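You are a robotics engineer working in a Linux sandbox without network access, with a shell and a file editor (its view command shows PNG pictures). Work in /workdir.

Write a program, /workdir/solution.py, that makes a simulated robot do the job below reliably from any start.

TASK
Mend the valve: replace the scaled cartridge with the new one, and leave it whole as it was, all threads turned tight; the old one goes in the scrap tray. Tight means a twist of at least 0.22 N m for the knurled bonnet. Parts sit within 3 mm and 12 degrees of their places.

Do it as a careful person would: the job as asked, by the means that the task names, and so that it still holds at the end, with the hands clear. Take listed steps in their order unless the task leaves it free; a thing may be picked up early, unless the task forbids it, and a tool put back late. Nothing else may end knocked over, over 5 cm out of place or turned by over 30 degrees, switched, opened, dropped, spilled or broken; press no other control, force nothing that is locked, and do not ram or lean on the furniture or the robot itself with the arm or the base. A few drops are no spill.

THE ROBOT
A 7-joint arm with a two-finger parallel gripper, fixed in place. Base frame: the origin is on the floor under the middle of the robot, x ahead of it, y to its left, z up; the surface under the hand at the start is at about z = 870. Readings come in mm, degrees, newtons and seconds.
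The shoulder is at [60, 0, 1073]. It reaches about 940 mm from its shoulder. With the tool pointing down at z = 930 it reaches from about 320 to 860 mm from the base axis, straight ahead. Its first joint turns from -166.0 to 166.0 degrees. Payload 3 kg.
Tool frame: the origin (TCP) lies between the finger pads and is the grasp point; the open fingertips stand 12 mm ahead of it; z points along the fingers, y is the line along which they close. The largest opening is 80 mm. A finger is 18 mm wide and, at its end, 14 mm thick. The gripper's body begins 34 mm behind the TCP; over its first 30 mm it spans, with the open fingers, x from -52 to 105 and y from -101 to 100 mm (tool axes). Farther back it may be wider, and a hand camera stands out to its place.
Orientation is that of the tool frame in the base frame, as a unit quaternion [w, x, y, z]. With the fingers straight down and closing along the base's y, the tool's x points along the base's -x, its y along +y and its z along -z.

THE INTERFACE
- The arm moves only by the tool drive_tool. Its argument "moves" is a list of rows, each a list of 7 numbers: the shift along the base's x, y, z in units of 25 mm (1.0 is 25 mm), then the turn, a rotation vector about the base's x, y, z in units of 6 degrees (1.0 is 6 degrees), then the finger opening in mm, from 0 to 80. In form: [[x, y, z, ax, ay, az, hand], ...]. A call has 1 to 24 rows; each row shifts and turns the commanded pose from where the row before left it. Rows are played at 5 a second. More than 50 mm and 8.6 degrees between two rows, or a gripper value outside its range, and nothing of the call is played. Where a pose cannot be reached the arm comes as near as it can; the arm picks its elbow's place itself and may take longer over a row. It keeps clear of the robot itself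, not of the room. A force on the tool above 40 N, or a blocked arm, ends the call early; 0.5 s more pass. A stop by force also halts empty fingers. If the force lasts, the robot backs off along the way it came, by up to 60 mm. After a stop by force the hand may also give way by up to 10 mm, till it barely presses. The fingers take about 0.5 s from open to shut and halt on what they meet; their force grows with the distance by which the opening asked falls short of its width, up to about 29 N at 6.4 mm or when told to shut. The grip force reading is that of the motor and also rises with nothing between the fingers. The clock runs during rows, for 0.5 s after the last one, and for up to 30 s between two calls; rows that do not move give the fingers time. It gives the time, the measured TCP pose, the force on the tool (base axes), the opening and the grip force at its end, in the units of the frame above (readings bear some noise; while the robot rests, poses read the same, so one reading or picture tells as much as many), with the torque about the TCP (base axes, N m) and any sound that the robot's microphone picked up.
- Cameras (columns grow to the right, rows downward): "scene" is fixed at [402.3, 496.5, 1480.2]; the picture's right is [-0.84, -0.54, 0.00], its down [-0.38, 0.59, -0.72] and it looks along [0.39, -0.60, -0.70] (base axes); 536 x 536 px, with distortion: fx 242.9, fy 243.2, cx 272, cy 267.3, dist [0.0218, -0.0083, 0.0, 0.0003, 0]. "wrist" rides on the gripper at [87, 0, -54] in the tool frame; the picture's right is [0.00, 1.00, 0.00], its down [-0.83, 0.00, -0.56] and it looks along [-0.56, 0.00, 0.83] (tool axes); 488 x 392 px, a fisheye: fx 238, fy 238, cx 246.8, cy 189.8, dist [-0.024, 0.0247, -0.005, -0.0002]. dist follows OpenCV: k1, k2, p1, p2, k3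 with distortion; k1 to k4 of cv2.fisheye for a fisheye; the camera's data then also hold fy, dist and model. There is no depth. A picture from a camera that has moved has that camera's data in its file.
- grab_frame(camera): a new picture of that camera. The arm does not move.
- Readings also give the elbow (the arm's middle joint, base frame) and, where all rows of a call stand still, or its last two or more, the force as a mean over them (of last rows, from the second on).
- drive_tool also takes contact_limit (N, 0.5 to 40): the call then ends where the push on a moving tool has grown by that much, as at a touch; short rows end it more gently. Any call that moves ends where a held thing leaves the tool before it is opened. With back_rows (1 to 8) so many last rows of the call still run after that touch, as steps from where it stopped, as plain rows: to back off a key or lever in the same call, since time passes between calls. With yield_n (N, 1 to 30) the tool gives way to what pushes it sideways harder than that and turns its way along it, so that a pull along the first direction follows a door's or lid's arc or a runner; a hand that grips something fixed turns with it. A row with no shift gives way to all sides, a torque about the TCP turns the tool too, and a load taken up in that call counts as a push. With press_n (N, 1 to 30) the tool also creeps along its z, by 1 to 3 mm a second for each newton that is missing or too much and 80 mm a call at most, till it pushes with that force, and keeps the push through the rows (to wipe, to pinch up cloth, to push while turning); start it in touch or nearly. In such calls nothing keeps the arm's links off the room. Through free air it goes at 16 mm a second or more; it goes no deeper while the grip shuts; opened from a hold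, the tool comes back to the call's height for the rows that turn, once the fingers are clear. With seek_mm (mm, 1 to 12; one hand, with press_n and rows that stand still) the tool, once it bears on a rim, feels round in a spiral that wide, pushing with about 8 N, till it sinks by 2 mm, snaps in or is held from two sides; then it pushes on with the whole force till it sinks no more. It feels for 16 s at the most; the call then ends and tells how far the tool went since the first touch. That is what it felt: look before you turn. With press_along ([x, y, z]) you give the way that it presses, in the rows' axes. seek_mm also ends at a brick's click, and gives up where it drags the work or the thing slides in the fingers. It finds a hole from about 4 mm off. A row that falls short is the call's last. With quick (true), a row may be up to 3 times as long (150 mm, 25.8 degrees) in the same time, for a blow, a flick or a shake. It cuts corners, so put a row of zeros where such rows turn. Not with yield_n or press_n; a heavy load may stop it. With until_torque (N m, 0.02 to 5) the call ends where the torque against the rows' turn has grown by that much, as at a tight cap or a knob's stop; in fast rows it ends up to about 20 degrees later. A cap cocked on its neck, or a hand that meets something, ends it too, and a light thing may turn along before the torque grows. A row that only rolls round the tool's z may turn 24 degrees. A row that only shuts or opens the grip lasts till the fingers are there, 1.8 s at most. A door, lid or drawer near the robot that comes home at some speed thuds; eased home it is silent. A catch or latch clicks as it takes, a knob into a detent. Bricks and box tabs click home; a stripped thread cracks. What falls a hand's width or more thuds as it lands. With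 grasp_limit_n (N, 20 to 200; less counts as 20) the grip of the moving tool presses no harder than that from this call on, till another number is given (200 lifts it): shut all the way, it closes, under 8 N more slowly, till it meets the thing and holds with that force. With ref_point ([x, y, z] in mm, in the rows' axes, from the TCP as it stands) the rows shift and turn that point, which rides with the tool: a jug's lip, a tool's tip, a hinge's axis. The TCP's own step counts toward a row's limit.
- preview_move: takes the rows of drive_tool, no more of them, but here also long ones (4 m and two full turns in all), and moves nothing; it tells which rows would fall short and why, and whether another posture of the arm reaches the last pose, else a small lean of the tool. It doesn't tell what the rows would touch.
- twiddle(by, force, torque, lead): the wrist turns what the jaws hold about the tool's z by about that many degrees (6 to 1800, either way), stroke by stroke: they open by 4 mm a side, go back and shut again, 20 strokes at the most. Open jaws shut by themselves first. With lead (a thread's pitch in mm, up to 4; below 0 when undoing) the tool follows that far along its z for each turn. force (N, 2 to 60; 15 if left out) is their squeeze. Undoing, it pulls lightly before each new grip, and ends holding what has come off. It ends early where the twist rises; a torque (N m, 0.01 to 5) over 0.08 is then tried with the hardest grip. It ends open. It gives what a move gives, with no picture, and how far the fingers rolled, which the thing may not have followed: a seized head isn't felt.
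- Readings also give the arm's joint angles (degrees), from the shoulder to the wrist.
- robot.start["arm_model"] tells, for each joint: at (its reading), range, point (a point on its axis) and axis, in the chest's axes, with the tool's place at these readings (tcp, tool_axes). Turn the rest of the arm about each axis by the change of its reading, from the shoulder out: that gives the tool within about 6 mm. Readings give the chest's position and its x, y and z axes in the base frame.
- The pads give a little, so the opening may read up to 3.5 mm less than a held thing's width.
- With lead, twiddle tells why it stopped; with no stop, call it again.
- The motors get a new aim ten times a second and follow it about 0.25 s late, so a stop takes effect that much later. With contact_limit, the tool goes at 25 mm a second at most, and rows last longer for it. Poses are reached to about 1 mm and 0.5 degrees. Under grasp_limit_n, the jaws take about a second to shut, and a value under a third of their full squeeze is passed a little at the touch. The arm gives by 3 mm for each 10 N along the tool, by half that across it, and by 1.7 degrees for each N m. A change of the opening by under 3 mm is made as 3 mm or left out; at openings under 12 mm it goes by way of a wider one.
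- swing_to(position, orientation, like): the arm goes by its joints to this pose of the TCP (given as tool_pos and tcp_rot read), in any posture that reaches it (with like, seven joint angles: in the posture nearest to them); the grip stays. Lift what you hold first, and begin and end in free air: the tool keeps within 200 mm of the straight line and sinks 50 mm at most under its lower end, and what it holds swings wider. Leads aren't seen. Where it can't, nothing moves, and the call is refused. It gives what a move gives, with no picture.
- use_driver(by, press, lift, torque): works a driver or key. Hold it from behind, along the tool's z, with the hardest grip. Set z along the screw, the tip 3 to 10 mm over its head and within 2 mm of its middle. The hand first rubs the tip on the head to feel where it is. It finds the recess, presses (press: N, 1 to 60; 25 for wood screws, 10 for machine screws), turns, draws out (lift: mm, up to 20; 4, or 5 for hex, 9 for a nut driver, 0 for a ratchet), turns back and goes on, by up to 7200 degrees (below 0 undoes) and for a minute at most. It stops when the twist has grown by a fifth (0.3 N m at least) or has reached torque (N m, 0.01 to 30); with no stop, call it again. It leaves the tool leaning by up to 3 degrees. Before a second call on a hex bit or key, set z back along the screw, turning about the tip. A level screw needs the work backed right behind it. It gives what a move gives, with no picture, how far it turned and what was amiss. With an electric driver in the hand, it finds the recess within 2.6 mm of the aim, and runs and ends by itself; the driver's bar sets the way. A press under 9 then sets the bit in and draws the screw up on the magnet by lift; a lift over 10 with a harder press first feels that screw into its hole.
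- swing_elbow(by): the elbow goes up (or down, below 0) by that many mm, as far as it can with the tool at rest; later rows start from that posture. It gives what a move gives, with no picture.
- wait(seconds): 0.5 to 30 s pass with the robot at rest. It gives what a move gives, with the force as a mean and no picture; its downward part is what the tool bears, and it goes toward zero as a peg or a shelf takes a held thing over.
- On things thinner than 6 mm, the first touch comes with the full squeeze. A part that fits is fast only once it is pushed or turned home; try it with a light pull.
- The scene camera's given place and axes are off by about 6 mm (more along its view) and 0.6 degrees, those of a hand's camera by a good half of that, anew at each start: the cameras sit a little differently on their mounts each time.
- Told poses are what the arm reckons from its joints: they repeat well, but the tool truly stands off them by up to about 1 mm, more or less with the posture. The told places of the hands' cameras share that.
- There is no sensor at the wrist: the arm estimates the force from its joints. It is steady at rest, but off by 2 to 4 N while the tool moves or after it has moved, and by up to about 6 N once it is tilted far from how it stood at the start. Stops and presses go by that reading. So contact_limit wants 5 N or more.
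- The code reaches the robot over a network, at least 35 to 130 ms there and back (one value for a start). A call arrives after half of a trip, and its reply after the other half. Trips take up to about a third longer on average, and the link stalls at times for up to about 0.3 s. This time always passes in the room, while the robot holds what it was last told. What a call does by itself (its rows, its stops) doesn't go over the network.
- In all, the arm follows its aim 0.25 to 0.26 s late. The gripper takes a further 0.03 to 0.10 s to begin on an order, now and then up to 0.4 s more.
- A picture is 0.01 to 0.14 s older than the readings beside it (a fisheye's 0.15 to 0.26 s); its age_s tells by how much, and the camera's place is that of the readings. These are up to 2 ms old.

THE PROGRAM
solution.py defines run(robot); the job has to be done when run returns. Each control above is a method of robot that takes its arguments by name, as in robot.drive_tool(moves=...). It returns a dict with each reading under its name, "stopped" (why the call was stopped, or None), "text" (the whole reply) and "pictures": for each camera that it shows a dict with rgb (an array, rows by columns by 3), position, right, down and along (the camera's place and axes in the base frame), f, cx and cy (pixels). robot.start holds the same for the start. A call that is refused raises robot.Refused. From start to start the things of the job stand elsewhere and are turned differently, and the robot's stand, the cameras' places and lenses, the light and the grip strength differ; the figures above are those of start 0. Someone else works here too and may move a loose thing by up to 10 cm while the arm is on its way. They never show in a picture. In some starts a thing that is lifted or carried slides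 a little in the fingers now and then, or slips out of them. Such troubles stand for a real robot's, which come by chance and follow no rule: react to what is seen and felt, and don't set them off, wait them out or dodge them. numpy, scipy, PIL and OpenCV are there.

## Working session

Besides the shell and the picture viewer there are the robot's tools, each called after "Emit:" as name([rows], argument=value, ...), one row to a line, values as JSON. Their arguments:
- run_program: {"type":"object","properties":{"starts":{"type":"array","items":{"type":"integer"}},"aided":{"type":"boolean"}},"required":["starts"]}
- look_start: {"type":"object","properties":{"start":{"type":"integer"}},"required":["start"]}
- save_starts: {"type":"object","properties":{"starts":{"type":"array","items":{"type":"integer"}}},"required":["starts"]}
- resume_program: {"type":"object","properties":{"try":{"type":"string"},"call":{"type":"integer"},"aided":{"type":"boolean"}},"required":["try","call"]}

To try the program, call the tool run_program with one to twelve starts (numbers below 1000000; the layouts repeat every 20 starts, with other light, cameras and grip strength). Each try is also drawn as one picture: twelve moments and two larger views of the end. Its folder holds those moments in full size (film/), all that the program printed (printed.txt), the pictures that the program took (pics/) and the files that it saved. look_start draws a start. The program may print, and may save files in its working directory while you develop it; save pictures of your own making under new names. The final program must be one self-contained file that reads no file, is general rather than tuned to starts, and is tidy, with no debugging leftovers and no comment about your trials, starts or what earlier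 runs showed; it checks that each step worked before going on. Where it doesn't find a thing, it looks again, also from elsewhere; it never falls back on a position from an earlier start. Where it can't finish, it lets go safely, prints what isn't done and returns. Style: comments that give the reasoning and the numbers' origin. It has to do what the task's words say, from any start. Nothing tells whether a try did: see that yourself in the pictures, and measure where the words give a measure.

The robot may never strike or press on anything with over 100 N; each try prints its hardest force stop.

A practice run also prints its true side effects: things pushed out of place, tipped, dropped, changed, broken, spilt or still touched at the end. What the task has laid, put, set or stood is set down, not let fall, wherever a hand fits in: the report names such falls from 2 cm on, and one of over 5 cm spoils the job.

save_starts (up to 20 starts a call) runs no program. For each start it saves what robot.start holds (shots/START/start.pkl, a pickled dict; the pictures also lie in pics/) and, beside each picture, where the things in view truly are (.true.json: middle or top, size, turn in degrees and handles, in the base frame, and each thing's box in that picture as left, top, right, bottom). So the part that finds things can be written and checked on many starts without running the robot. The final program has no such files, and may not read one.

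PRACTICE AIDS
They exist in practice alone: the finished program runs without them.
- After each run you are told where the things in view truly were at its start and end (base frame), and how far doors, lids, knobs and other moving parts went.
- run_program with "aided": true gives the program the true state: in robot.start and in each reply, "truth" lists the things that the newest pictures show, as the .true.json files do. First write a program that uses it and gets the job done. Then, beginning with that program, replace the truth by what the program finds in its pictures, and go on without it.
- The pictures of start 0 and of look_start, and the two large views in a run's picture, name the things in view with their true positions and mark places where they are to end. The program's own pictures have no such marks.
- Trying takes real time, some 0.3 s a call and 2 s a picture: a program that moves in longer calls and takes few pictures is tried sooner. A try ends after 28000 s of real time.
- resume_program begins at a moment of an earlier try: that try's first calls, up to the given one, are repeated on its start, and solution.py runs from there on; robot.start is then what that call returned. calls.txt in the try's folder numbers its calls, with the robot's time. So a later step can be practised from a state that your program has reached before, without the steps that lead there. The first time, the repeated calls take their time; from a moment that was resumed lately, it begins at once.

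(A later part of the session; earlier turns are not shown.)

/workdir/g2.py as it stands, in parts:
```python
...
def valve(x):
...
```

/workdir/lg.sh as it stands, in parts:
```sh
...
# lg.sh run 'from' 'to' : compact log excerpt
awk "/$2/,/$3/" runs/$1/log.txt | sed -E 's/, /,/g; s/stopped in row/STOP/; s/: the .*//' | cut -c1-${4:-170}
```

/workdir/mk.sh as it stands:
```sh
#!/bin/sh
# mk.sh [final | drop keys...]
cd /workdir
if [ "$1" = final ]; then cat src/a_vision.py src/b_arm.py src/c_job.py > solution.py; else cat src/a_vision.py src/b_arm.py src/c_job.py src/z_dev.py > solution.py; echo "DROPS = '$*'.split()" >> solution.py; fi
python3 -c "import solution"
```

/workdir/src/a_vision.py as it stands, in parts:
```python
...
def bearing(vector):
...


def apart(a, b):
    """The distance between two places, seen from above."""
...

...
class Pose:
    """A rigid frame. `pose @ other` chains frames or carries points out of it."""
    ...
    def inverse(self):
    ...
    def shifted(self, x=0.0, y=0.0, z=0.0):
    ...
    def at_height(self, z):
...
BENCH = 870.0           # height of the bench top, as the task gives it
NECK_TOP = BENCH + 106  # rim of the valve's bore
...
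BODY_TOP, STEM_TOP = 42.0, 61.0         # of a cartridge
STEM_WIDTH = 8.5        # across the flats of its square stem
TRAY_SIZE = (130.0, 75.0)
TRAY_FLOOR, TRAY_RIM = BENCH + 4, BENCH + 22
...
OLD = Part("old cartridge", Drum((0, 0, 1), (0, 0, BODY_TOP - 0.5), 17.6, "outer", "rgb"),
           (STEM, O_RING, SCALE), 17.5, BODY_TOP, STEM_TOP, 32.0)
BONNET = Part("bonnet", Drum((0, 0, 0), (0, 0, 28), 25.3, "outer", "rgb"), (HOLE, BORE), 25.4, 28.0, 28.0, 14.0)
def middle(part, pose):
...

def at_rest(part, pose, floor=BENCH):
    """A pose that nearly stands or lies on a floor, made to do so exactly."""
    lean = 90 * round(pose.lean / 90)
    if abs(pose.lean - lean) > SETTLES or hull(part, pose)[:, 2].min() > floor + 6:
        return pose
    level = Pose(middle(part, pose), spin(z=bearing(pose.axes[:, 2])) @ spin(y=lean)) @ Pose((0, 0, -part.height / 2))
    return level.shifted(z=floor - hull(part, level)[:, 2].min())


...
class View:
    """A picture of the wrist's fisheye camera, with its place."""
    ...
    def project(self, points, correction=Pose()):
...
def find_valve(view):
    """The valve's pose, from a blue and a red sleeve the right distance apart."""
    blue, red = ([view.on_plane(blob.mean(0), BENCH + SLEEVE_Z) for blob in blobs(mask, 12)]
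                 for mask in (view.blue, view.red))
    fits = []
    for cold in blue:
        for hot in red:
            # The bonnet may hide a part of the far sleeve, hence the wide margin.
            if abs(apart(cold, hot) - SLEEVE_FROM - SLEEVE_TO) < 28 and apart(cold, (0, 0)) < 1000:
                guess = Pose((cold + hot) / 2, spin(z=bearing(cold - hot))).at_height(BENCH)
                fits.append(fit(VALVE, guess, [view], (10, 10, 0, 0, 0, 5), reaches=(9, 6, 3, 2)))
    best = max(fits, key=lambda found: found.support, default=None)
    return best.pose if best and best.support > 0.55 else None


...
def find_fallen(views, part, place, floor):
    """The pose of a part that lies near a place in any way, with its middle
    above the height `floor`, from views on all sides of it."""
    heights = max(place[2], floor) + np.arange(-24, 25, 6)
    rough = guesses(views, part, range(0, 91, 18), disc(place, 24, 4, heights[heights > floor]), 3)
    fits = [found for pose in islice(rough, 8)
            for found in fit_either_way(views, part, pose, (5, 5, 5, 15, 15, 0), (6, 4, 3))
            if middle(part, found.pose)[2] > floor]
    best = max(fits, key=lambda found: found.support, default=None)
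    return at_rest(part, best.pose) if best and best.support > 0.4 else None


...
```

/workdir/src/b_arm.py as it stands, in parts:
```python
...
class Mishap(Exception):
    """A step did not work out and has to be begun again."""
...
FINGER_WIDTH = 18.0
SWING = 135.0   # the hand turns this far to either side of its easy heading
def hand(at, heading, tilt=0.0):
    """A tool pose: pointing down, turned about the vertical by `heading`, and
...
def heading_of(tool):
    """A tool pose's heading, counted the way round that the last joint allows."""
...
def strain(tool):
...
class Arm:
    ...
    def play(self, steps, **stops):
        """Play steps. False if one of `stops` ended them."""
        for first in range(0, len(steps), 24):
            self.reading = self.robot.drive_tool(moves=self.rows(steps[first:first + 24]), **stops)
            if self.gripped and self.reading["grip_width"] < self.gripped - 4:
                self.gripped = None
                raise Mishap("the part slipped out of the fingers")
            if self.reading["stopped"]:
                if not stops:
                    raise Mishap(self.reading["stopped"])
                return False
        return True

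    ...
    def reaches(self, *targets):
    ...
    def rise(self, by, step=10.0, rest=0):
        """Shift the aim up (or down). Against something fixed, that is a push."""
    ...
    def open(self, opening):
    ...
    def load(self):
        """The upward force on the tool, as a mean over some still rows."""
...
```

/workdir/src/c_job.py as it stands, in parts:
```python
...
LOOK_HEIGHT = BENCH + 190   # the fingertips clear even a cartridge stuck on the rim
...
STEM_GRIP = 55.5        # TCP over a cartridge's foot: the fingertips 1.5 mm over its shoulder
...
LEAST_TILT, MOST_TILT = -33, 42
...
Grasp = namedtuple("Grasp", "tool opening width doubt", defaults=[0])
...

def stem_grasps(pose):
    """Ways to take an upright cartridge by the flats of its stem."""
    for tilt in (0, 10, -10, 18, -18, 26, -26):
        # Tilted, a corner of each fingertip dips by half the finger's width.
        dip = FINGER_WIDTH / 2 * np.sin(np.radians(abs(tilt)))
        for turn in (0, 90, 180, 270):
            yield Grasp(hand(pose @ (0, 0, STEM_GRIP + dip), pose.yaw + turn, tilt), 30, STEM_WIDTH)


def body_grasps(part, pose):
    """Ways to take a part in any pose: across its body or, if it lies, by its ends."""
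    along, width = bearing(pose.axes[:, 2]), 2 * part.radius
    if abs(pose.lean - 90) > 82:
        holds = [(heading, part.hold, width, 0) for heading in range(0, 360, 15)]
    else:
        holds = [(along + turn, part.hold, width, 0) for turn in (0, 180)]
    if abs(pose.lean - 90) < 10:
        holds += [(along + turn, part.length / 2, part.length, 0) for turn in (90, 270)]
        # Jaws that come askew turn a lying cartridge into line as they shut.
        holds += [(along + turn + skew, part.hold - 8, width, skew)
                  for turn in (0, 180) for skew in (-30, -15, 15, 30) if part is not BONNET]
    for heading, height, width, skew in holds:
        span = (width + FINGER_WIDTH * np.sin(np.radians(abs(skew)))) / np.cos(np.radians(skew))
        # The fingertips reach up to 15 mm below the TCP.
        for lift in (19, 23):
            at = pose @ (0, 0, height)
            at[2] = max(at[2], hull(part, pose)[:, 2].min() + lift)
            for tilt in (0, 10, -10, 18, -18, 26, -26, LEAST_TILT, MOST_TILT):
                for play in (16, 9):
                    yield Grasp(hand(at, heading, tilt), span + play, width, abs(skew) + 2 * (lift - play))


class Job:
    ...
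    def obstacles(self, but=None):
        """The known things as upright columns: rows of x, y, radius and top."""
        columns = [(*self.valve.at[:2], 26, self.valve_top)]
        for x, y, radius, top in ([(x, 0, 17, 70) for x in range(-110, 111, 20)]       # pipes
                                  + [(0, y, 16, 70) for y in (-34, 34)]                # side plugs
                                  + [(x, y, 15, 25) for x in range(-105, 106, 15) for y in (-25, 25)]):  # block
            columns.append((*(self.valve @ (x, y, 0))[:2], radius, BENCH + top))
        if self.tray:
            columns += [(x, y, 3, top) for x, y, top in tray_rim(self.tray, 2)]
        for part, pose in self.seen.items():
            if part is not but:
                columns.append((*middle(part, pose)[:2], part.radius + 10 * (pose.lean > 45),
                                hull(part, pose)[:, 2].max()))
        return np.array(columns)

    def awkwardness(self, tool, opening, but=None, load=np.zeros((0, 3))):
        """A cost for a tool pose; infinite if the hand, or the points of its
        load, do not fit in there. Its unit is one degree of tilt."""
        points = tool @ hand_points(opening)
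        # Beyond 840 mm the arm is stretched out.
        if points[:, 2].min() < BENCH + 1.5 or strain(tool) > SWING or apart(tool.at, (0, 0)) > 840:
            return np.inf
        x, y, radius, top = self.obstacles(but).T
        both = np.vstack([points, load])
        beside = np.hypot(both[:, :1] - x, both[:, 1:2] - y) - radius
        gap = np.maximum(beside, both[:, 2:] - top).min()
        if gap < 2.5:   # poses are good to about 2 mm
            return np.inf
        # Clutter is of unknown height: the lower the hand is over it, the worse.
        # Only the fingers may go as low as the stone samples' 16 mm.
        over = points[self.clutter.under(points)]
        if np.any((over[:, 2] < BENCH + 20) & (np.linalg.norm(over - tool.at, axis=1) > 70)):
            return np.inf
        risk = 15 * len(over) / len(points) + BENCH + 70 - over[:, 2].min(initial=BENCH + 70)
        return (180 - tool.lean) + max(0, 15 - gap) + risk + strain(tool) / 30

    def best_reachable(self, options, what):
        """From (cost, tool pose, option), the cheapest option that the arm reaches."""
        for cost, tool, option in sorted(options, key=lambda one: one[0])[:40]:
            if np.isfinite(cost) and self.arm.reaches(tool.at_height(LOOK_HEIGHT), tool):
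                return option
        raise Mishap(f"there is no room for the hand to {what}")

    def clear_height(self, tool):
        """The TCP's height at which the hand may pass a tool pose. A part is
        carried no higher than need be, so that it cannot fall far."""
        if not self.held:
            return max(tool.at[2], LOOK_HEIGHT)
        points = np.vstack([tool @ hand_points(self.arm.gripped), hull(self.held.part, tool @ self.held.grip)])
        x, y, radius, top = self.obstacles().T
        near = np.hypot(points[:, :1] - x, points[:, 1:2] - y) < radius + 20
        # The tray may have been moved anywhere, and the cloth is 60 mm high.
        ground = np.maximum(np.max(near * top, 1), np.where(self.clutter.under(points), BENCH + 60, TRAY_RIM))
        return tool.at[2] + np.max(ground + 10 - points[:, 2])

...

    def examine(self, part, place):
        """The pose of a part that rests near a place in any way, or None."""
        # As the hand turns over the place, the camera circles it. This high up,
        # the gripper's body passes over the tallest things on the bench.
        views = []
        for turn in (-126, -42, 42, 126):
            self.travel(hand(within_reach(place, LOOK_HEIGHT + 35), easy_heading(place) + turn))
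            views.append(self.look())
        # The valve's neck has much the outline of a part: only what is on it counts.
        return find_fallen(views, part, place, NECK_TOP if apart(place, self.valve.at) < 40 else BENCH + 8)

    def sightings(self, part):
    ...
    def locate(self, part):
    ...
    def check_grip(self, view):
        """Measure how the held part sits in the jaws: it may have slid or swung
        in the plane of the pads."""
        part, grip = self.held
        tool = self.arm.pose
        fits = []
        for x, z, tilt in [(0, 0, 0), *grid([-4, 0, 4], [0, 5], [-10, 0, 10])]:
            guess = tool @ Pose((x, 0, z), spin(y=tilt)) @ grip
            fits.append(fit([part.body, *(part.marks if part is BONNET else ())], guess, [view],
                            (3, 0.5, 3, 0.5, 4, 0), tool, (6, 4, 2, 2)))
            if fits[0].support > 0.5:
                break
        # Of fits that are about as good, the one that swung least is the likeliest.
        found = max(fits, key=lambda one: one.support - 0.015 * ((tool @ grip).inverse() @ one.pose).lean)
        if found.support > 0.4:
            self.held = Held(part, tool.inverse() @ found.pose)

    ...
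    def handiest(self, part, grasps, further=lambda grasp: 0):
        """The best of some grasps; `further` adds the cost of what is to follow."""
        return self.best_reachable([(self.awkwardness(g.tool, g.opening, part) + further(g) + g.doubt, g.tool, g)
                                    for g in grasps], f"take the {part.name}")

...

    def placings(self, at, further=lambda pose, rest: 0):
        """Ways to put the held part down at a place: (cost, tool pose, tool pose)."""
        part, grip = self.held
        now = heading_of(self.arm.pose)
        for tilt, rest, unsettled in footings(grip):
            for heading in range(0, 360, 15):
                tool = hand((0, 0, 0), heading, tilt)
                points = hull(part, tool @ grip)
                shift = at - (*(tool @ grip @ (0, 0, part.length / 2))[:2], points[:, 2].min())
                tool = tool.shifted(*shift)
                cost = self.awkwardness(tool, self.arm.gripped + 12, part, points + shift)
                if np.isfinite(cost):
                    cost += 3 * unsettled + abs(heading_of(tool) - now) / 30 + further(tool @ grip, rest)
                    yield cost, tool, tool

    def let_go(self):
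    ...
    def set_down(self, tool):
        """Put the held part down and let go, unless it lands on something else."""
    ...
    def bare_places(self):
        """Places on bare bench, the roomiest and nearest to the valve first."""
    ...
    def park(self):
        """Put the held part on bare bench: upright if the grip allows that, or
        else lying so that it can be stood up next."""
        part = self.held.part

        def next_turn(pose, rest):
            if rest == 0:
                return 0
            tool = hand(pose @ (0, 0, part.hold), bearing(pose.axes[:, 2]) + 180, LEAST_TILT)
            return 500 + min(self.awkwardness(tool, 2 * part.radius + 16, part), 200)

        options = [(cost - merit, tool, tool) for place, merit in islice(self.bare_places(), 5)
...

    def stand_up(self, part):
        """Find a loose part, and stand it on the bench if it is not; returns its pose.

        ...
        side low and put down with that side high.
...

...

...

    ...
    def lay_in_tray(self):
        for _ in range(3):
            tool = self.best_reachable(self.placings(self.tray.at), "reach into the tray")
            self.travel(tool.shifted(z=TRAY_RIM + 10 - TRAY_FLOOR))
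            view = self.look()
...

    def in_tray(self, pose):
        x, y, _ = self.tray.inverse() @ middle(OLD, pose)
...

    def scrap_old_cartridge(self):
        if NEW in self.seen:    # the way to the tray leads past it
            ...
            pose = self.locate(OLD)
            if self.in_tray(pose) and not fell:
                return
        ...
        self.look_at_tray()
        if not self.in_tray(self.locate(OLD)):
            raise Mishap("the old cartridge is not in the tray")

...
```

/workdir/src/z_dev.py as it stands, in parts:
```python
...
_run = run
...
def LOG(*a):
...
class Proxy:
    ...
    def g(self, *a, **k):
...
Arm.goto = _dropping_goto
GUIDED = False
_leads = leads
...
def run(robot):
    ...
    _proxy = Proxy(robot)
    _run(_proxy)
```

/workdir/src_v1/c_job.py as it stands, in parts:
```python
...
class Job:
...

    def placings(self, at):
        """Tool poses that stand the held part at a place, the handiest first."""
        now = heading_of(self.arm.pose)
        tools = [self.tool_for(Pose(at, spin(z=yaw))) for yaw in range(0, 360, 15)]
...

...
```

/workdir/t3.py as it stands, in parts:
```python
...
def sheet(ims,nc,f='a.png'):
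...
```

```bash
cd /workdir; for d in runs/0{12,13,14,15,16,17,18,19,20,21,22,23,24,25}_*; do f=$d/log.txt; [ -f $f ] || f=$d/printed.txt; echo -n "${d#runs/}:$(grep -c 'left the tool' $f)/$(tail -1 $d/calls.txt | cut -d' ' -f1) "; done | sed 's/start//g'; echo; grep -E "^<<|^!!|LEADS|DROP" runs/025_start2/log.txt | awk '/DROP o/{p=1} p' | grep -vE "close_on|look_at_valve|is_home|recover|<< locate|scrap_old" | sed 's/, /,/g' | cut -c1-150 | uniq | head -70
```

```text
012_1:0/74 012_2:0/45 012_3:0/86 012_4:0/45 012_5:0/83 012_6:0/84 012_7:0/70 012_8:0/82 013_1:0/99 013_5:0/100 014_10:0/38 014_9:0/248 015_10:0/55 015_11:1/79 015_12:0/297 015_13:0/141 015_14:0/55 015_15:0/250 015_16:0/156 015_17:0/56 016_1:0/36 017_1:0/62 018_1:0/35 019_1:0/2 020_10:0/258 020_11:0/267 020_12:0/266 020_13:0/252 020_14:0/242 020_17:0/272 021_0:0/154 021_1:0/143 021_2:0/137 021_3:0/137 022_15:1/148 022_16:0/186 022_4:0/190 022_5:0/158 022_6:0/158 022_7:0/158 022_8:0/157 022_9:0/158 023_15:0/258 023_18:0/262 023_19:0/256 024_2:2/376 024_6:0/254 024_9:0/483 025_13:4/576 025_2:5/652 025_6:0/1018 
DROP o 7
!! lay_in_tray the part slipped out of the fingers
<< look_at_tray . <[509.4,467.7,874.0] yaw 96.0 lean 0.0>
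LEADS old cartridge [[607.0,226.0,974.0],[652.0,446.0,894.0],[542.0,331.0,894.0],[852.0,71.0,886.0],[857.0,-29.0,966.0],[802.0,101.0,998.0]] truth [64
<< examine <[647.6,446.2,920.0] yaw 134.7 lean 151.8> 
<< handiest Grasp<[638.9,458.5,891.8] yaw -54.8 lean 180.0> h 125 
!! pick the old cartridge has moved
<< look_at_tray . <[509.3,467.5,874.0] yaw 95.4 lean 0.0>
<< examine <[627.3,468.1,887.5] yaw -40.7 lean 90.0> 
<< handiest Grasp<[650.4,448.2,889.0] yaw -130.7 lean 180.0> h 49 
!! pick the old cartridge has moved
<< look_at_tray . <[509.5,467.3,874.0] yaw 95.3 lean 0.0>
<< examine <[627.4,466.9,887.5] yaw -39.1 lean 90.0> 
<< handiest Grasp<[651.1,447.7,889.0] yaw -129.1 lean 180.0> h 51 
<< check_grip None grip <[0.1,30.3,1.7] yaw 0.0 lean 90.0>[ 0. -1.  0.] part <[627.8,466.6,894.5] yaw -129.7 lean 90.1>
<< pick None 
<< tray_is_at 36 0.83
<< look_at_tray . <[505.4,468.7,874.0] yaw 92.2 lean 0.0>
<< tray_is_at 39 0.56
<< look_at_tray . <[505.8,468.9,874.0] yaw 92.5 lean 0.0>
<< tray_is_at 38 0.5
<< look_at_tray . <[503.9,468.8,874.0] yaw 91.9 lean 0.0>
!! lay_in_tray the tray does not show clearly
<< set_down None 
<< park None 
<< stand_up <[512.7,317.2,870.8] yaw 0.0 lean 0.0> 
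<< handiest Grasp<[512.7,317.2,926.3] yaw -6.0 lean 180.0> h 174 
<< check_grip None grip <[2.4,0.6,53.8] yaw 90.3 lean 178.9>[-0.018 -0.006 -1.   ] part <[515.0,316.8,880.3] yaw -96.0 lean 1.2>
<< pick None 
DROP n 2
!! bring_over_valve the part slipped out of the fingers
!! fit_new_cartridge the part slipped out of the fingers
LEADS new cartridge [[552.0,371.0,894.0],[507.0,226.0,926.0]] truth [538.0,374.0,890.0]
<< examine <[567.4,361.9,887.5] yaw 158.0 lean 90.0> 
<< handiest Grasp<[545.2,370.8,889.0] yaw -37.0 lean 180.0> h 143 
<< check_grip None grip <[24.5,-0.1,2.5] yaw 30.8 lean 89.7>[-1.     0.003  0.004] part <[564.7,356.0,894.4] yaw -132.8 lean 90.0>
<< pick None 
<< set_down None 
<< park None 
<< examine <[686.0,5.2,887.5] yaw 165.1 lean 90.0> 
<< handiest Grasp<[655.1,13.4,889.0] yaw 165.1 lean 180.0> h -15 
<< check_grip None grip <[-31.8,-0.8,-0.8] yaw 175.8 lean 89.7>[ 1.    -0.     0.005] part <[684.9,5.2,897.2] yaw -27.1 lean 90.0>
<< pick None 
<< set_down None 
<< park None 
<< examine <[659.9,36.1,887.5] yaw -104.8 lean 90.0> 
<< handiest Grasp<[651.7,5.1,893.0] yaw -104.8 lean 147.0> h 75 
<< check_grip None grip <[-24.0,-0.0,21.1] yaw 0.0 lean 123.0>[ 0.839  0.    -0.544] part <[660.0,36.1,896.1] yaw 82.6 lean 90.2>
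<< pick None 
<< set_down None 
<< park None 
<< stand_up <[565.5,330.8,870.3] yaw 0.0 lean 0.0> 
<< handiest Grasp<[565.5,330.8,925.8] yaw -95.0 lean 180.0> h 85 
!! pick the new cartridge has moved
!! fit_new_cartridge the new cartridge has moved
<< stand_up <[566.1,331.5,871.1] yaw 0.0 lean 0.0> 
<< handiest Grasp<[566.1,331.5,926.6] yaw -99.0 lean 180.0> h 81 
<< check_grip None grip <[2.5,-0.4,53.6] yaw -0.1 lean 179.8>[ 0.004  0.002 -1.   ] part <[566.3,329.1,880.6] yaw -99.0 lean 0.7>
<< pick None 
<< check_grip None grip <[1.9,-0.4,53.4] yaw -0.1 lean 179.0>[ 0.018  0.002 -1.   ] part <[606.9,225.9,986.3] yaw 179.5 lean 0.6>
<< bring_over_valve None valve <[606.4,226.7,870.0] yaw 179.4 lean 0.0>
<< check_grip None grip <[2.0,-0.4,53.0] yaw -0.1 lean 179.1>[ 0.016  0.004 -1.   ] part <[606.4,226.4,980.9] yaw 179.4 lean 0.1>
<< feed None 
<< height_on_valve new cartridge 1.08
<< fit_new_cartridge None 
<< height_on_valve bonnet None
<< stand_up <[694.9,100.1,870.3] yaw 0.0 lean 0.0> 
<< handiest Grasp<[694.9,100.1,889.3] yaw -90.0 lean 180.0> h 90 
<< check_grip None grip <[0.7,-0.2,17.5] yaw -90.0 lean 179.6>[ 0.007  0.003 -1.   ] part <[695.2,99.0,879.6] yaw 0.0 lean 0.3>
<< pick None 
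```

```bash
cd /workdir; awk '/DROP n/{p=1} /<< fit_new/{p=0} p' runs/025_start13/log.txt | grep -vE "fit find|fit check|look_at|PIC|locate|>> " | sed -E 's/K\[[^ ]* S\[[^ ]* //; s/V\[[^ ]*//; s/ F \[[^]]*\] Mz [^ ]*//; s/, /,/g; s/stopped in row/STOP/; s/: the f.*//' | cut -c1-130 | grep -vE "^#[0-9]+ t[0-9.]+ [0-9]+r  \[[0-9.]+,[-0-9.]+,1(0[5-9]|2[0-9]|1[0-9])[0-9]\.[0-9]\]" | tail -62
```

```text
#248 t349.1 8r conta [511.7,249.5,893.3] h80.7 l18.0 w 51.0 N[511,247,886]171/90  
#249 t350.7 2r  [511.7,249.5,893.3] h80.7 l18.0 w 33.7 N[511,247,886]171/90  
<< close_on None grip <[28.5,-0.0,15.4] yaw 179.8 lean 108.0>[-0.951  0.    -0.309] part <[506.6,218.1,887.5] yaw 80.9 lean 90.0>
#250 t351.6 2r  [511.6,249.7,901.4] h80.7 l18.0 w 33.7 N[511,248,894]171/90  
<< check_grip None grip <[29.0,-0.2,13.5] yaw 179.8 lean 105.3>[-0.965  0.    -0.264] part <[506.7,218.4,897.5] yaw -99.1 lean 92.
<< pick None 
#253 t356.1 4r  [511.9,249.4,962.7] h80.7 l18.0 w 33.7 N[511,247,956]171/90  
#254 t358.2 8r  [624.6,274.8,926.6] h120.0 l12.0 w 33.7 N[624,273,919]-144/84  
#255 t359.1 2r  [625.0,274.6,912.4] h120.2 l12.0 w 33.7 N[625,273,905]-144/84  
#256 t362.0 14r conta [624.9,274.8,896.4] h120.2 l12.0 w 33.7 N[625,273,889]-144/84  STOP 11
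#257 t363.1 6r conta [625.1,274.3,896.5] h120.2 l12.1 w 33.7 N[625,272,889]-144/84  STOP 3
#258 t364.2 2r  [625.1,274.3,896.5] h120.2 l12.1 w 45.8 N[626,273,887]-149/90  
<< set_down None 
<< park None 
<< examine <[642.4,248.0,887.5] yaw 120.3 lean 90.0> 
<< handiest Grasp<[626.3,275.6,889.0] yaw 120.3 lean 147.0> h -60 
#274 t400.2 4r  [626.3,275.7,943.6] h-59.7 l33.1 w 50.6 N[626,273,887]-149/90  
     fit pick Fit(<[641.6,248.5,887.5] yaw 120.3 lean 90.0> sup 0.59)
#276 t401.4 3r  [626.4,275.4,923.7] h-59.7 l33.1 w 50.6 N[626,273,887]-149/90  
#277 t402.2 1r  [626.6,275.4,922.4] h-59.7 l33.1 w 50.6 N[626,273,887]-149/90  
#278 t404.5 9r conta [626.1,276.2,889.8] h-59.6 l33.1 w 50.6 N[626,273,887]-149/90  
#279 t405.6 2r  [626.3,275.8,889.6] h-59.6 l33.1 w 33.9 N[627,273,886]-150/90  
<< close_on None grip <[-25.8,-0.0,19.3] yaw -0.2 lean 123.1>[ 0.837  0.    -0.547] part <[642.6,248.1,887.5] yaw -59.6 lean 90.0>
#280 t406.6 2r  [626.3,275.3,897.3] h-59.6 l33.1 w 33.9 N[627,273,894]-150/90  
<< check_grip None grip <[-25.7,-0.1,19.6] yaw -0.2 lean 123.6>[ 0.833  0.    -0.553] part <[642.5,247.4,894.9] yaw 121.2 lean 89.
<< pick None 
#283 t409.4 3r  [625.8,276.2,923.7] h-59.6 l33.1 w 33.9 N[626,274,921]-150/90  
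#284 t414.8 24r  [624.2,274.5,939.7] h107.2 l31.5 w 33.9 N[626,272,937]60/25  
#285 t416.3 5r  [623.3,274.9,938.3] h135.0 l42.4 w 33.9 N[626,273,936]90/15  
#286 t417.2 2r  [624.4,275.1,924.1] h134.9 l41.6 w 33.9 N[627,273,922]90/15  
#287 t420.2 14r conta [624.8,275.5,905.3] h134.9 l41.6 w 33.9 N[628,274,903]90/15  STOP 12
#288 t421.5 5r conta [624.9,275.3,905.3] h134.9 l41.6 w 33.9 N[628,273,903]90/15  STOP 3
#289 t422.6 2r  [624.9,275.3,905.3] h134.9 l41.6 w 46.0 N[619,283,900]83/0  
<< set_down None 
<< park None 
<< stand_up <[617.6,284.4,870.2] yaw 0.0 lean 0.0> 
<< handiest Grasp<[617.6,284.4,925.7] yaw -8.0 lean 180.0> h 172 
#299 t433.3 3r  [617.7,284.3,980.2] h171.9 l0.2 w 29.9 N[619,283,900]83/0  
     fit pick Fit(<[617.3,284.1,870.2] yaw -8.0 lean 0.0> sup 0.56)
#301 t434.6 3r  [617.7,284.8,949.2] h171.9 l0.5 w 29.9 N[619,283,900]83/0  
#302 t435.3 1r  [617.9,284.7,949.3] h171.9 l0.5 w 29.9 N[619,283,900]83/0  
#303 t437.0 6r conta [617.8,284.1,925.9] h171.9 l0.5 w 29.9 N[619,283,900]83/0  
#304 t438.2 2r  [617.8,284.1,925.6] h171.9 l0.5 w 8.4 N[619,283,901]82/0  
<< close_on None grip <[-0.1,0.0,55.4] yaw -0.1 lean 179.9>[-0.003 -0.    -1.   ] part <[617.6,284.6,870.2] yaw -8.0 lean 0.4>
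#305 t439.1 2r  [617.4,284.0,933.3] h171.9 l0.5 w 8.4 N[619,284,908]82/0  
<< check_grip None grip <[0.3,-0.8,53.6] yaw -0.1 lean 179.3>[ 0.013  0.003 -1.   ] part <[617.7,285.2,879.7] yaw -8.0 lean 1.1>
<< pick None 
#307 t440.2 2r  [617.7,284.0,956.2] h171.9 l0.5 w 8.4 N[619,283,931]82/0  
#308 t445.5 24r  [606.3,134.3,1039.9] h7.9 l0.8 w 8.4 N[605,134,1015]-82/1  
#309 t446.5 2r  [606.1,128.3,1039.5] h0.2 l0.9 w 8.4 N[604,128,1014]-90/1  
<< check_grip None grip <[0.2,0.3,54.6] yaw -0.1 lean 179.6>[-0.004 -0.005 -1.   ] part <[605.1,128.9,984.9] yaw -179.6 lean 1.2>
     fit bring_over_valve Fit(<[605.2,126.4,870.0] yaw -179.9 lean 0.0> sup 0.59)
<< bring_over_valve None valve <[605.2,126.4,870.0] yaw -179.9 lean 0.0>
#311 t447.5 2r  [605.2,126.2,1034.8] h-0.2 l0.6 w 8.4 N[604,126,1010]-90/0  
#312 t448.2 1r  [605.3,126.1,1035.0] h-0.2 l0.6 w 8.4 N[604,126,1010]-90/0  
#313 t453.6 24r conta [605.1,125.8,998.5] h-0.3 l0.5 w 8.4 N[604,126,974]-90/0  
#314 t455.1 7r conta [605.3,125.9,997.4] h-0.3 l0.6 w 8.4 N[604,126,973]-90/0  STOP 5
#315 t456.4 6r conta [605.3,125.9,997.4] h-0.3 l0.6 w 8.4 N[604,125,973]-90/0  STOP 4
<< feed None 
#316 t457.5 2r  [605.3,125.9,997.4] h-0.3 l0.6 w 30.4 N[604,125,972]-90/0  
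<< height_on_valve new cartridge -0.04
<< is_home . 
```

```bash
cd /workdir; awk '/DROP n/{p=1} p' runs/025_start6/log.txt | grep -E "<< examine|<< handiest|>> set_down|!!|<< check_grip" | sed 's/, /,/g' | cut -c1-120 | head -24
```

```text
!! bring_over_valve the part slipped out of the fingers
!! fit_new_cartridge the part slipped out of the fingers
<< examine <[673.7,324.6,887.5] yaw -26.3 lean 90.0> 
<< handiest Grasp<[695.2,314.0,893.0] yaw -56.3 lean 154.0> h 124 
<< check_grip None grip <[-24.1,0.7,-5.8] yaw 179.7 lean 63.9>[ 0.898 -0.023  0.439] part <[681.0,333.0,894.9] yaw -140.
>> set_down <[734.9,44.9,892.9] yaw -0.0 lean 154.0>
<< examine <[702.8,44.9,887.5] yaw -0.4 lean 90.0> 
<< handiest Grasp<[734.8,44.7,889.0] yaw 179.6 lean 180.0> h -0 
<< check_grip None grip <[32.0,-0.7,-0.0] yaw 8.4 lean 89.3>[-1.    -0.     0.012] part <[703.0,44.1,896.6] yaw -172.0 l
>> set_down <[742.7,45.5,888.0] yaw 180.0 lean 180.0>
<< examine <[710.5,45.8,887.5] yaw -0.7 lean 90.0> 
<< handiest Grasp<[742.5,45.4,889.0] yaw 179.3 lean 180.0> h -1 
<< check_grip None grip <[31.9,-0.7,0.3] yaw -49.3 lean 89.7>[-1.    -0.     0.005] part <[710.8,45.3,896.1] yaw -177.5 
>> set_down <[742.6,45.6,888.1] yaw 180.0 lean 180.0>
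<< examine <[710.1,45.6,887.5] yaw -0.1 lean 90.0> 
<< handiest Grasp<[742.1,45.6,889.0] yaw 179.9 lean 180.0> h -0 
<< check_grip None grip <[31.7,-0.4,0.2] yaw 65.3 lean 89.8>[-1.    -0.     0.003] part <[711.1,45.0,896.0] yaw -169.2 l
>> set_down <[742.3,45.3,887.8] yaw 180.0 lean 180.0>
<< examine <[710.3,45.2,887.5] yaw -0.1 lean 90.0> 
<< handiest Grasp<[742.3,45.2,889.0] yaw 179.9 lean 180.0> h -0 
<< check_grip None grip <[31.6,-0.6,1.0] yaw -160.3 lean 90.4>[-1.     0.    -0.006] part <[710.7,44.6,895.9] yaw -49.1 
>> set_down <[742.2,45.4,888.5] yaw 180.0 lean 180.0>
<< examine <[710.1,45.2,887.5] yaw -0.3 lean 90.0> 
<< handiest Grasp<[742.1,45.0,889.0] yaw 179.7 lean 180.0> h -0 
```

```bash
cd /workdir; ls runs/025_start13 | grep -v pkl; awk '/>> scrap_old/{n++} n>=6' runs/025_start13/log.txt | grep -vE "fit find|fit check|look_at|PIC|locate|>> " | sed -E 's/K\[[^ ]* //; s/N\[[^ ]* V\[[^ ]*//; s/ F \[[^]]*\] Mz [^ ]*//; s/, /,/g; s/stopped in row/STOP/; s/: the f.*//' | cut -c1-110 | grep -vE "^#[0-9]+ t[0-9.]+ [0-9]+r  \[[0-9.]+,[-0-9.]+,1(0[5-9]|2[0-9]|1[0-9])[0-9]\.[0-9]\]" | tail -42
```

```text
calls.txt
film
film.png
log.txt
pics
printed.txt
solution.py
!! scrap_old_cartridge the part slipped out of the fingers
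#500 t685.9 2r  [559.5,201.2,935.9] h-59.8 l18.1 w 25.3 S[559,200,900]-105/0  
<< recover None 
<< is_home False 
LEADS old cartridge [[519.0,242.0,894.0],[559.0,197.0,894.0],[604.0,127.0,990.0]] truth [559.0,200.0,900.0]
<< examine None 
<< examine <[560.2,200.2,870.0] yaw -44.0 lean 0.0> 
<< handiest Grasp<[560.2,200.2,902.0] yaw 120.0 lean 162.0> h -60 
#536 t773.2 4r  [560.1,200.4,957.1] h-59.9 l18.4 w 51.3 S[559,200,900]-105/0  
     fit pick Fit(<[560.1,200.2,870.2] yaw -44.0 lean 0.0> sup 0.57)
#538 t774.2 2r  [560.3,200.5,949.6] h-59.7 l17.7 w 51.3 S[559,200,900]-105/0  
#539 t774.9 1r  [560.3,200.4,948.4] h-59.8 l17.8 w 51.3 S[559,200,900]-105/0  
#540 t777.5 12r conta [560.6,200.4,917.1] h-59.8 l17.7 w 51.3 S[559,200,900]-105/0  STOP 10
#541 t778.5 4r conta [560.6,200.5,917.1] h-59.8 l17.8 w 51.5 S[559,200,900]-105/0  STOP 2
!! close_on the fingers met something at the old cartridge
!! pick the fingers met something at the old cartridge
!! scrap_old_cartridge the fingers met something at the old cartridge
#542 t779.4 2r  [560.8,200.5,917.7] h-59.8 l17.9 w 64.9 S[559,200,900]-105/0  
<< recover None 
<< is_home False 
<< handiest Grasp<[561.3,200.7,901.7] yaw -105.0 lean 154.0> h 75 
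#554 t795.2 4r  [560.8,200.9,956.3] h75.2 l26.1 w 44.2 S[559,200,900]-105/0  
     fit pick Fit(<[561.1,201.4,869.5] yaw 0.0 lean 0.0> sup 0.54)
#556 t796.3 2r  [560.8,200.9,948.8] h75.2 l26.1 w 44.2 S[559,200,900]-105/0  
#557 t797.0 1r  [561.8,201.2,948.7] h75.2 l26.1 w 44.2 S[559,200,900]-105/0  
#558 t800.0 12r conta [561.7,200.9,902.6] h75.2 l26.1 w 44.2 S[559,200,900]-105/0  
#559 t801.1 2r  [561.6,201.1,902.7] h75.0 l26.1 w 37.4 S[561,199,901]-105/0  
<< close_on None grip <[-14.2,-0.0,29.8] yaw -103.6 lean 153.9>[ 0.441  0.    -0.898] part <[561.4,200.7,869.7
#560 t802.0 2r  [561.6,200.8,909.8] h75.0 l26.1 w 37.4 S[561,199,908]-105/0  
<< check_grip None grip <[-14.2,-1.5,28.5] yaw -103.5 lean 152.9>[ 0.456  0.003 -0.89 ] part <[563.1,200.6,878
<< pick None 
#563 t803.9 4r  [561.2,200.8,967.8] h75.0 l26.1 w 37.4 S[561,199,966]-105/0  
#564 t806.9 12r  [503.2,383.5,933.9] h0.2 l25.9 w 37.4 S[502,383,932]-179/1  
<< tray_is_at 39 1.0
#566 t807.9 2r  [502.5,383.0,934.1] h-0.2 l25.9 w 37.4 S[501,383,932]-180/1  
#567 t808.8 2r  [502.0,383.8,924.4] h-0.2 l25.9 w 37.4 S[501,383,922]-180/1  
#568 t811.8 15r conta [502.8,383.8,906.6] h-0.2 l25.9 w 37.4 S[501,383,905]-180/1  STOP 12
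#569 t813.0 6r conta [502.7,383.8,906.6] h-0.2 l25.9 w 37.4 S[501,383,905]-180/1  STOP 3
#570 t814.2 2r  [502.8,383.8,906.6] h-0.2 l25.9 w 49.5 S[501,383,904]180/0  
<< set_down None 
<< lay_in_tray None 
<< scrap_old_cartridge None 
```

```bash
cd /workdir; cat > t22.py <<'EOF'
from t5 import *
ims=[]
for run,n in (('024_start9',20),('024_start9',21),('024_start9',22),('025_start13',17),('025_start13',18),('025_start13',19)):
    d,v=load(run,n); V=d['valve']
    if run[2]=='5':
        d,v=load(run,n-12); v=View(d['pic'],Pose(*load(run,20)[0]['mount'])); V=load(run,20)[0]['valve']
    im=cv2.resize(v.rgb.astype(np.uint8),None,fx=2,fy=2,interpolation=cv2.INTER_CUBIC)
    for z,col in ((0,(0,255,0)),(25,(0,0,255)),(36,(255,0,255))):
        for a,b in (((-120,-45),(120,-45)),((-120,45),(120,45)),((-120,-45),(-120,45)),((120,-45),(120,45))):
            for p in v.project(V@np.linspace((*a,z),(*b,z),25)): cv2.circle(im,tuple(np.int32(p*2+1)),1,col,-1)
    c=np.int32(v.project(V@(0,0,40))*2); im=cv2.copyMakeBorder(im,300,300,300,300,0); ims.append(im[c[1]+50:c[1]+550,c[0]+50:c[0]+550])
sheet(ims,3)
EOF
python3 t22.py
```

```text
(no output)
```

View /workdir/a.png

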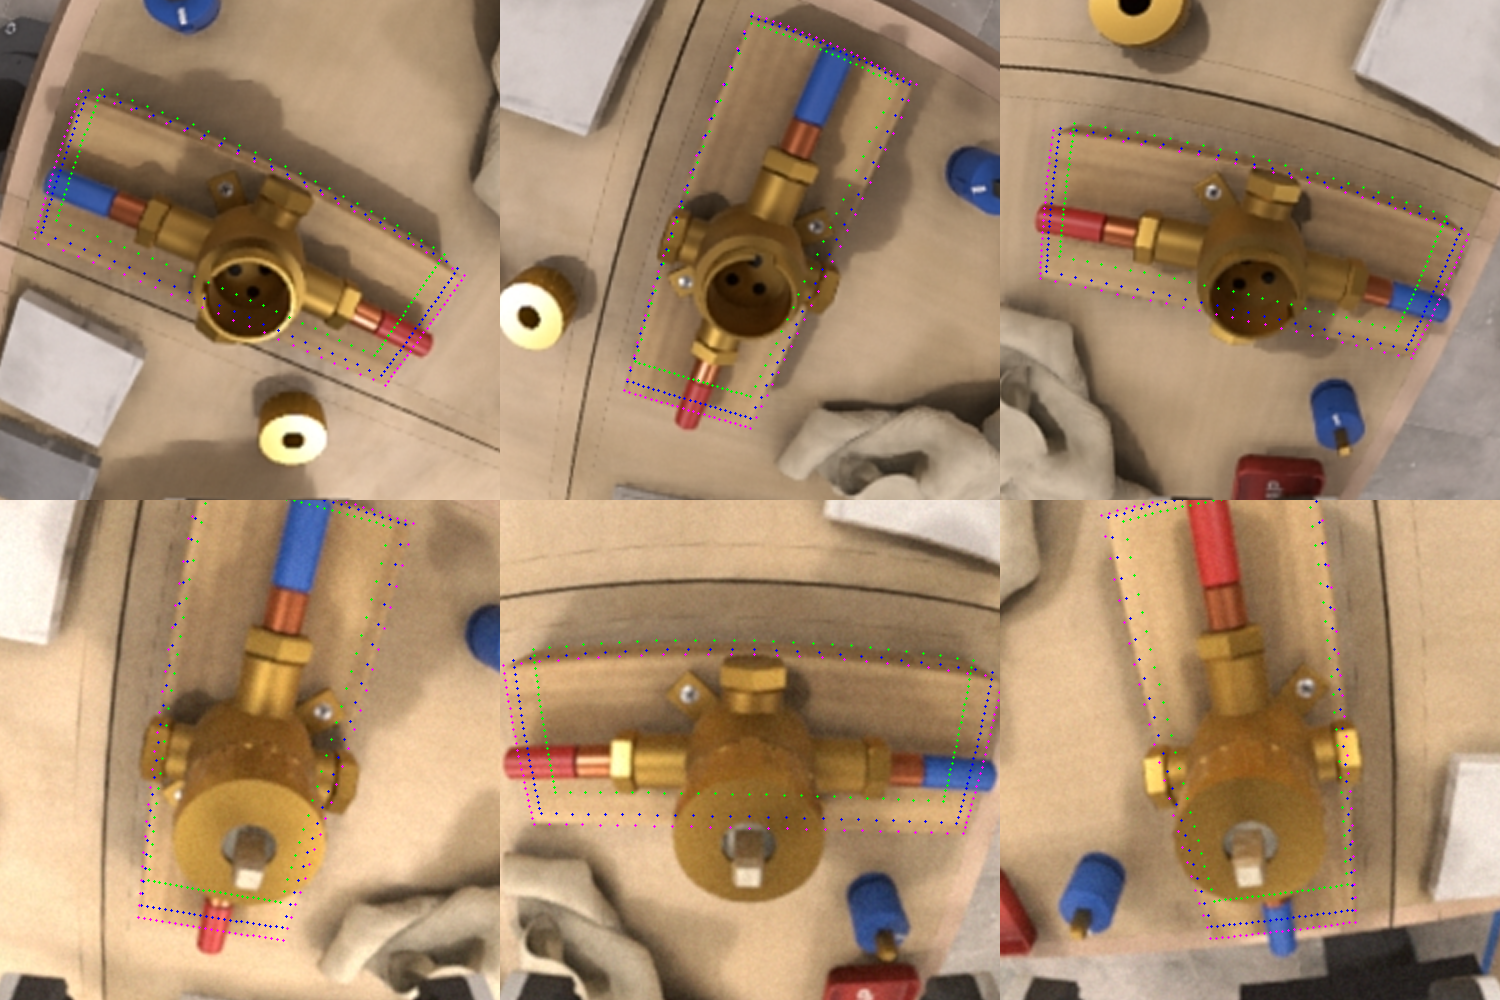

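```bash
cd /workdir; python3 - <<'EOF'
def sub(path, old, new):
    s=open(path).read(); assert s.count(old)==1, (path, old, s.count(old)); open(path,'w').write(s.replace(old,new))
def span(path, a, b, new):
    s=open(path).read(); i=s.index(a); j=s.index(b,i); open(path,'w').write(s[:i]+new+s[j:])
A,B,C,Z='src/a_vision.py','src/b_arm.py','src/c_job.py','src/z_dev.py'
sub(C,"[(x, y, 15, 25) for x in range(-105, 106, 15) for y in (-25, 25)]):  # block","[(x, y, 15, 38) for x in range(-108, 109, 12) for y in (-31, 31)]):  # block")
sub(A,"return at_rest(part, best.pose) if best and","return best.pose if best and")
sub(A,"def at_rest(part, pose, floor=BENCH):","def at_rest(part, pose, floor):")
sub(C,'''        return find_fallen(views, part, place, NECK_TOP if apart(place, self.valve.at) < 40 else BENCH + 8)
''','''        pose = find_fallen(views, part, place, NECK_TOP if apart(place, self.valve.at) < 40 else BENCH + 8)
        return pose and at_rest(part, pose, TRAY_FLOOR if self.in_tray(part, pose) else BENCH)
''')
span(C,'    def in_tray(','    def scrap_old','')
sub(C,'''    def examine(''','''    def in_tray(self, part, pose):
        x, y, _ = self.tray.inverse() @ middle(part, pose)
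        return abs(x) < TRAY_SIZE[0] / 2 - 12 and abs(y) < TRAY_SIZE[1] / 2 - 12

    def examine(''')
sub(C,"self.in_tray(pose) and","self.in_tray(OLD, pose) and")
sub(C,"self.in_tray(self.locate(OLD))","self.in_tray(OLD, self.locate(OLD))")
span(C,'def stem_grasps(','def body_grasps','''def stem_grasps(pose, turns=range(0, 360, 90)):
    """Ways to take an upright cartridge by its stem; by default, by the flats."""
    for tilt in (0, 10, -10, 18, -18, 26, -26):
        # Tilted, a corner of each fingertip dips by half the finger's width.
        dip = FINGER_WIDTH / 2 * np.sin(np.radians(abs(tilt)))
        for turn in turns:
            yield Grasp(hand(pose @ (0, 0, STEM_GRIP + dip), pose.yaw + turn, tilt), 30, STEM_WIDTH)


''')
sub(C,'''def body_grasps(part, pose):
    """Ways to take a part in any pose: across its body or, if it lies, by its ends."""
''','''def loose_grasps(part, pose):
    """Ways to take a part in any pose, where it does not matter how it is keyed:
    across its body, by its stem if it stands, or by its ends if it lies."""
    if pose.lean < 8 and part is not BONNET:
        yield from stem_grasps(pose.shifted(z=1.5), range(0, 360, 15))
''')
s=open(C).read().replace('body_grasps','loose_grasps').replace("abs(skew) + 2 * (lift - play))","abs(skew) + (lift - 19) / 2 + 2 * (16 - play))"); open(C,'w').write(s)
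sub(A,"STEM_WIDTH = 8.5        # across the flats of its square stem","STEM_WIDTH = 10.0       # its square stem: 8.5 across the flats, 12 across the corners")
sub(C,'''        # Beyond 840 mm the arm is stretched out.
        if points[:, 2].min() < BENCH + 1.5 or strain(tool) > SWING or apart(tool.at, (0, 0)) > 840:
''','''        if points[:, 2].min() < BENCH + 1.5 or strain(tool) > SWING:
''')
sub(C,'''        return (180 - tool.lean) + max(0, 15 - gap) + risk + strain(tool) / 30
''','''        stretch = max(0, apart(tool @ (0, 0, -210), (0, 0)) - 790)      # of the arm, out to its wrist
        return (180 - tool.lean) + max(0, 15 - gap) + risk + stretch + strain(tool) / 30
''')
span(C,'    def best_reachable(','    def clear_height','''    def best_reachable(self, options, what):
        """From (cost, tool poses, option), the cheapest option at which the arm
        can come down to all those poses."""
        for cost, tools, option in sorted(options, key=lambda one: one[0])[:100]:
            if np.isfinite(cost) and all(self.arm.reaches(tool.at_height(LOOK_HEIGHT), tool) for tool in tools):
                return option
        raise Mishap(f"there is no room for the hand to {what}")

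''')
sub(C,"further(g) + g.doubt, g.tool, g)","further(g) + g.doubt, [g.tool], g)")
sub(C,'''    def placings(self, at, further=lambda pose, rest: 0):
        """Ways to put the held part down at a place: (cost, tool pose, tool pose)."""''','''    def placings(self, at):
        """Ways to put the held part down at a place: the cost of each, the tool
        pose, and the lean at which the part comes to rest."""''')
sub(C,'''                    cost += 3 * unsettled + abs(heading_of(tool) - now) / 30 + further(tool @ grip, rest)
                    yield cost, tool, tool
''','''                    yield cost + 3 * unsettled + abs(heading_of(tool) - now) / 30, tool, rest
''')
span(C,'''        part = self.held.part

        def next_turn''','    def stand_up','''        part, grip = self.held
        options = []
        for place, merit in islice(self.bare_places(), 5):
            for cost, tool, rest in self.placings(place):
                tools = [tool]
                if rest:
                    pose = tool @ grip
                    tools.append(hand(pose @ (0, 0, part.hold), bearing(pose.axes[:, 2]) + 180, LEAST_TILT).shifted(z=4))
                    cost += 500 + min(self.awkwardness(tools[1], 2 * part.radius + 16, part), 200)
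                options.append((cost - merit, tools, tool))
        self.set_down(self.best_reachable(options, f"put the {part.name} down"))

''')
sub(C,'''            tool = self.best_reachable(self.placings(self.tray.at), "reach into the tray")
''','''            options = [(cost, [tool], tool) for cost, tool, _ in self.placings(self.tray.at)]
            tool = self.best_reachable(options, "reach into the tray")
''')
# dev: vertical drops for the report experiment
sub(Z,"GUIDED = False",'''_pick = Job.pick
def _dropping_pick(self, part, pose, grasp):
    _pick(self, part, pose, grasp)
    for m in _todo:
        if m[0] == part.name[0].upper() and m[1:].split(':')[1] == str(_proxy.start_id):
            _todo.remove(m); self.arm.rise(float(m[1:].split(':')[0]) - 8, rest=2); LOG('DROP', m); print('DROP', m)
            self.arm.reading = self.robot.drive_tool(moves=[[0, 0, 0, 0, 0, 0, self.arm.gripped + 22]] * 4); self.arm.play([np.zeros(6)] * 4)
Job.pick = _dropping_pick
GUIDED = False''')
sub(Z,"    _run(_proxy)","    _proxy.start_id = next((int(t['centre'][1]) for t in robot.start.get('truth', []) if t['name'] == 'new cartridge'), 0)\n    _run(_proxy)")
EOF
grep -n "STEM_WIDTH" src/*.py | head; python3 - <<'EOF'
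import pickle
for s in (10,12,18,19):
    import json,glob
    for f in glob.glob(f'/workdir/shots/{s}/pics/*wrist*.true.json'):
        d=json.load(open(f)); d=d if isinstance(d,list) else d.get('things',d)
        print(s,[t['centre'] for t in d if t['name']=='new cartridge'])
EOF
```

```text
src/a_vision.py:100:STEM_WIDTH = 10.0       # its square stem: 8.5 across the flats, 12 across the corners
src/c_job.py:46:            yield Grasp(hand(pose @ (0, 0, STEM_GRIP + dip), pose.yaw + turn, tilt), 30, STEM_WIDTH)
10 [[509.0, 346.0, 900.0]]
12 [[450.0, 257.0, 900.0]]
18 [[654.0, 309.0, 900.0]]
19 [[567.0, 228.0, 900.0]]
```

```bash
cd /workdir; sed -i 's/self.reading\["grip_width"\] < self.gripped - 4:/self.reading["grip_width"] < self.gripped - 5:/' src/b_arm.py; ./mk.sh N40:346 N120:257 N40:309 N41:309 B60:228; echo ok
```

```text
ok
```

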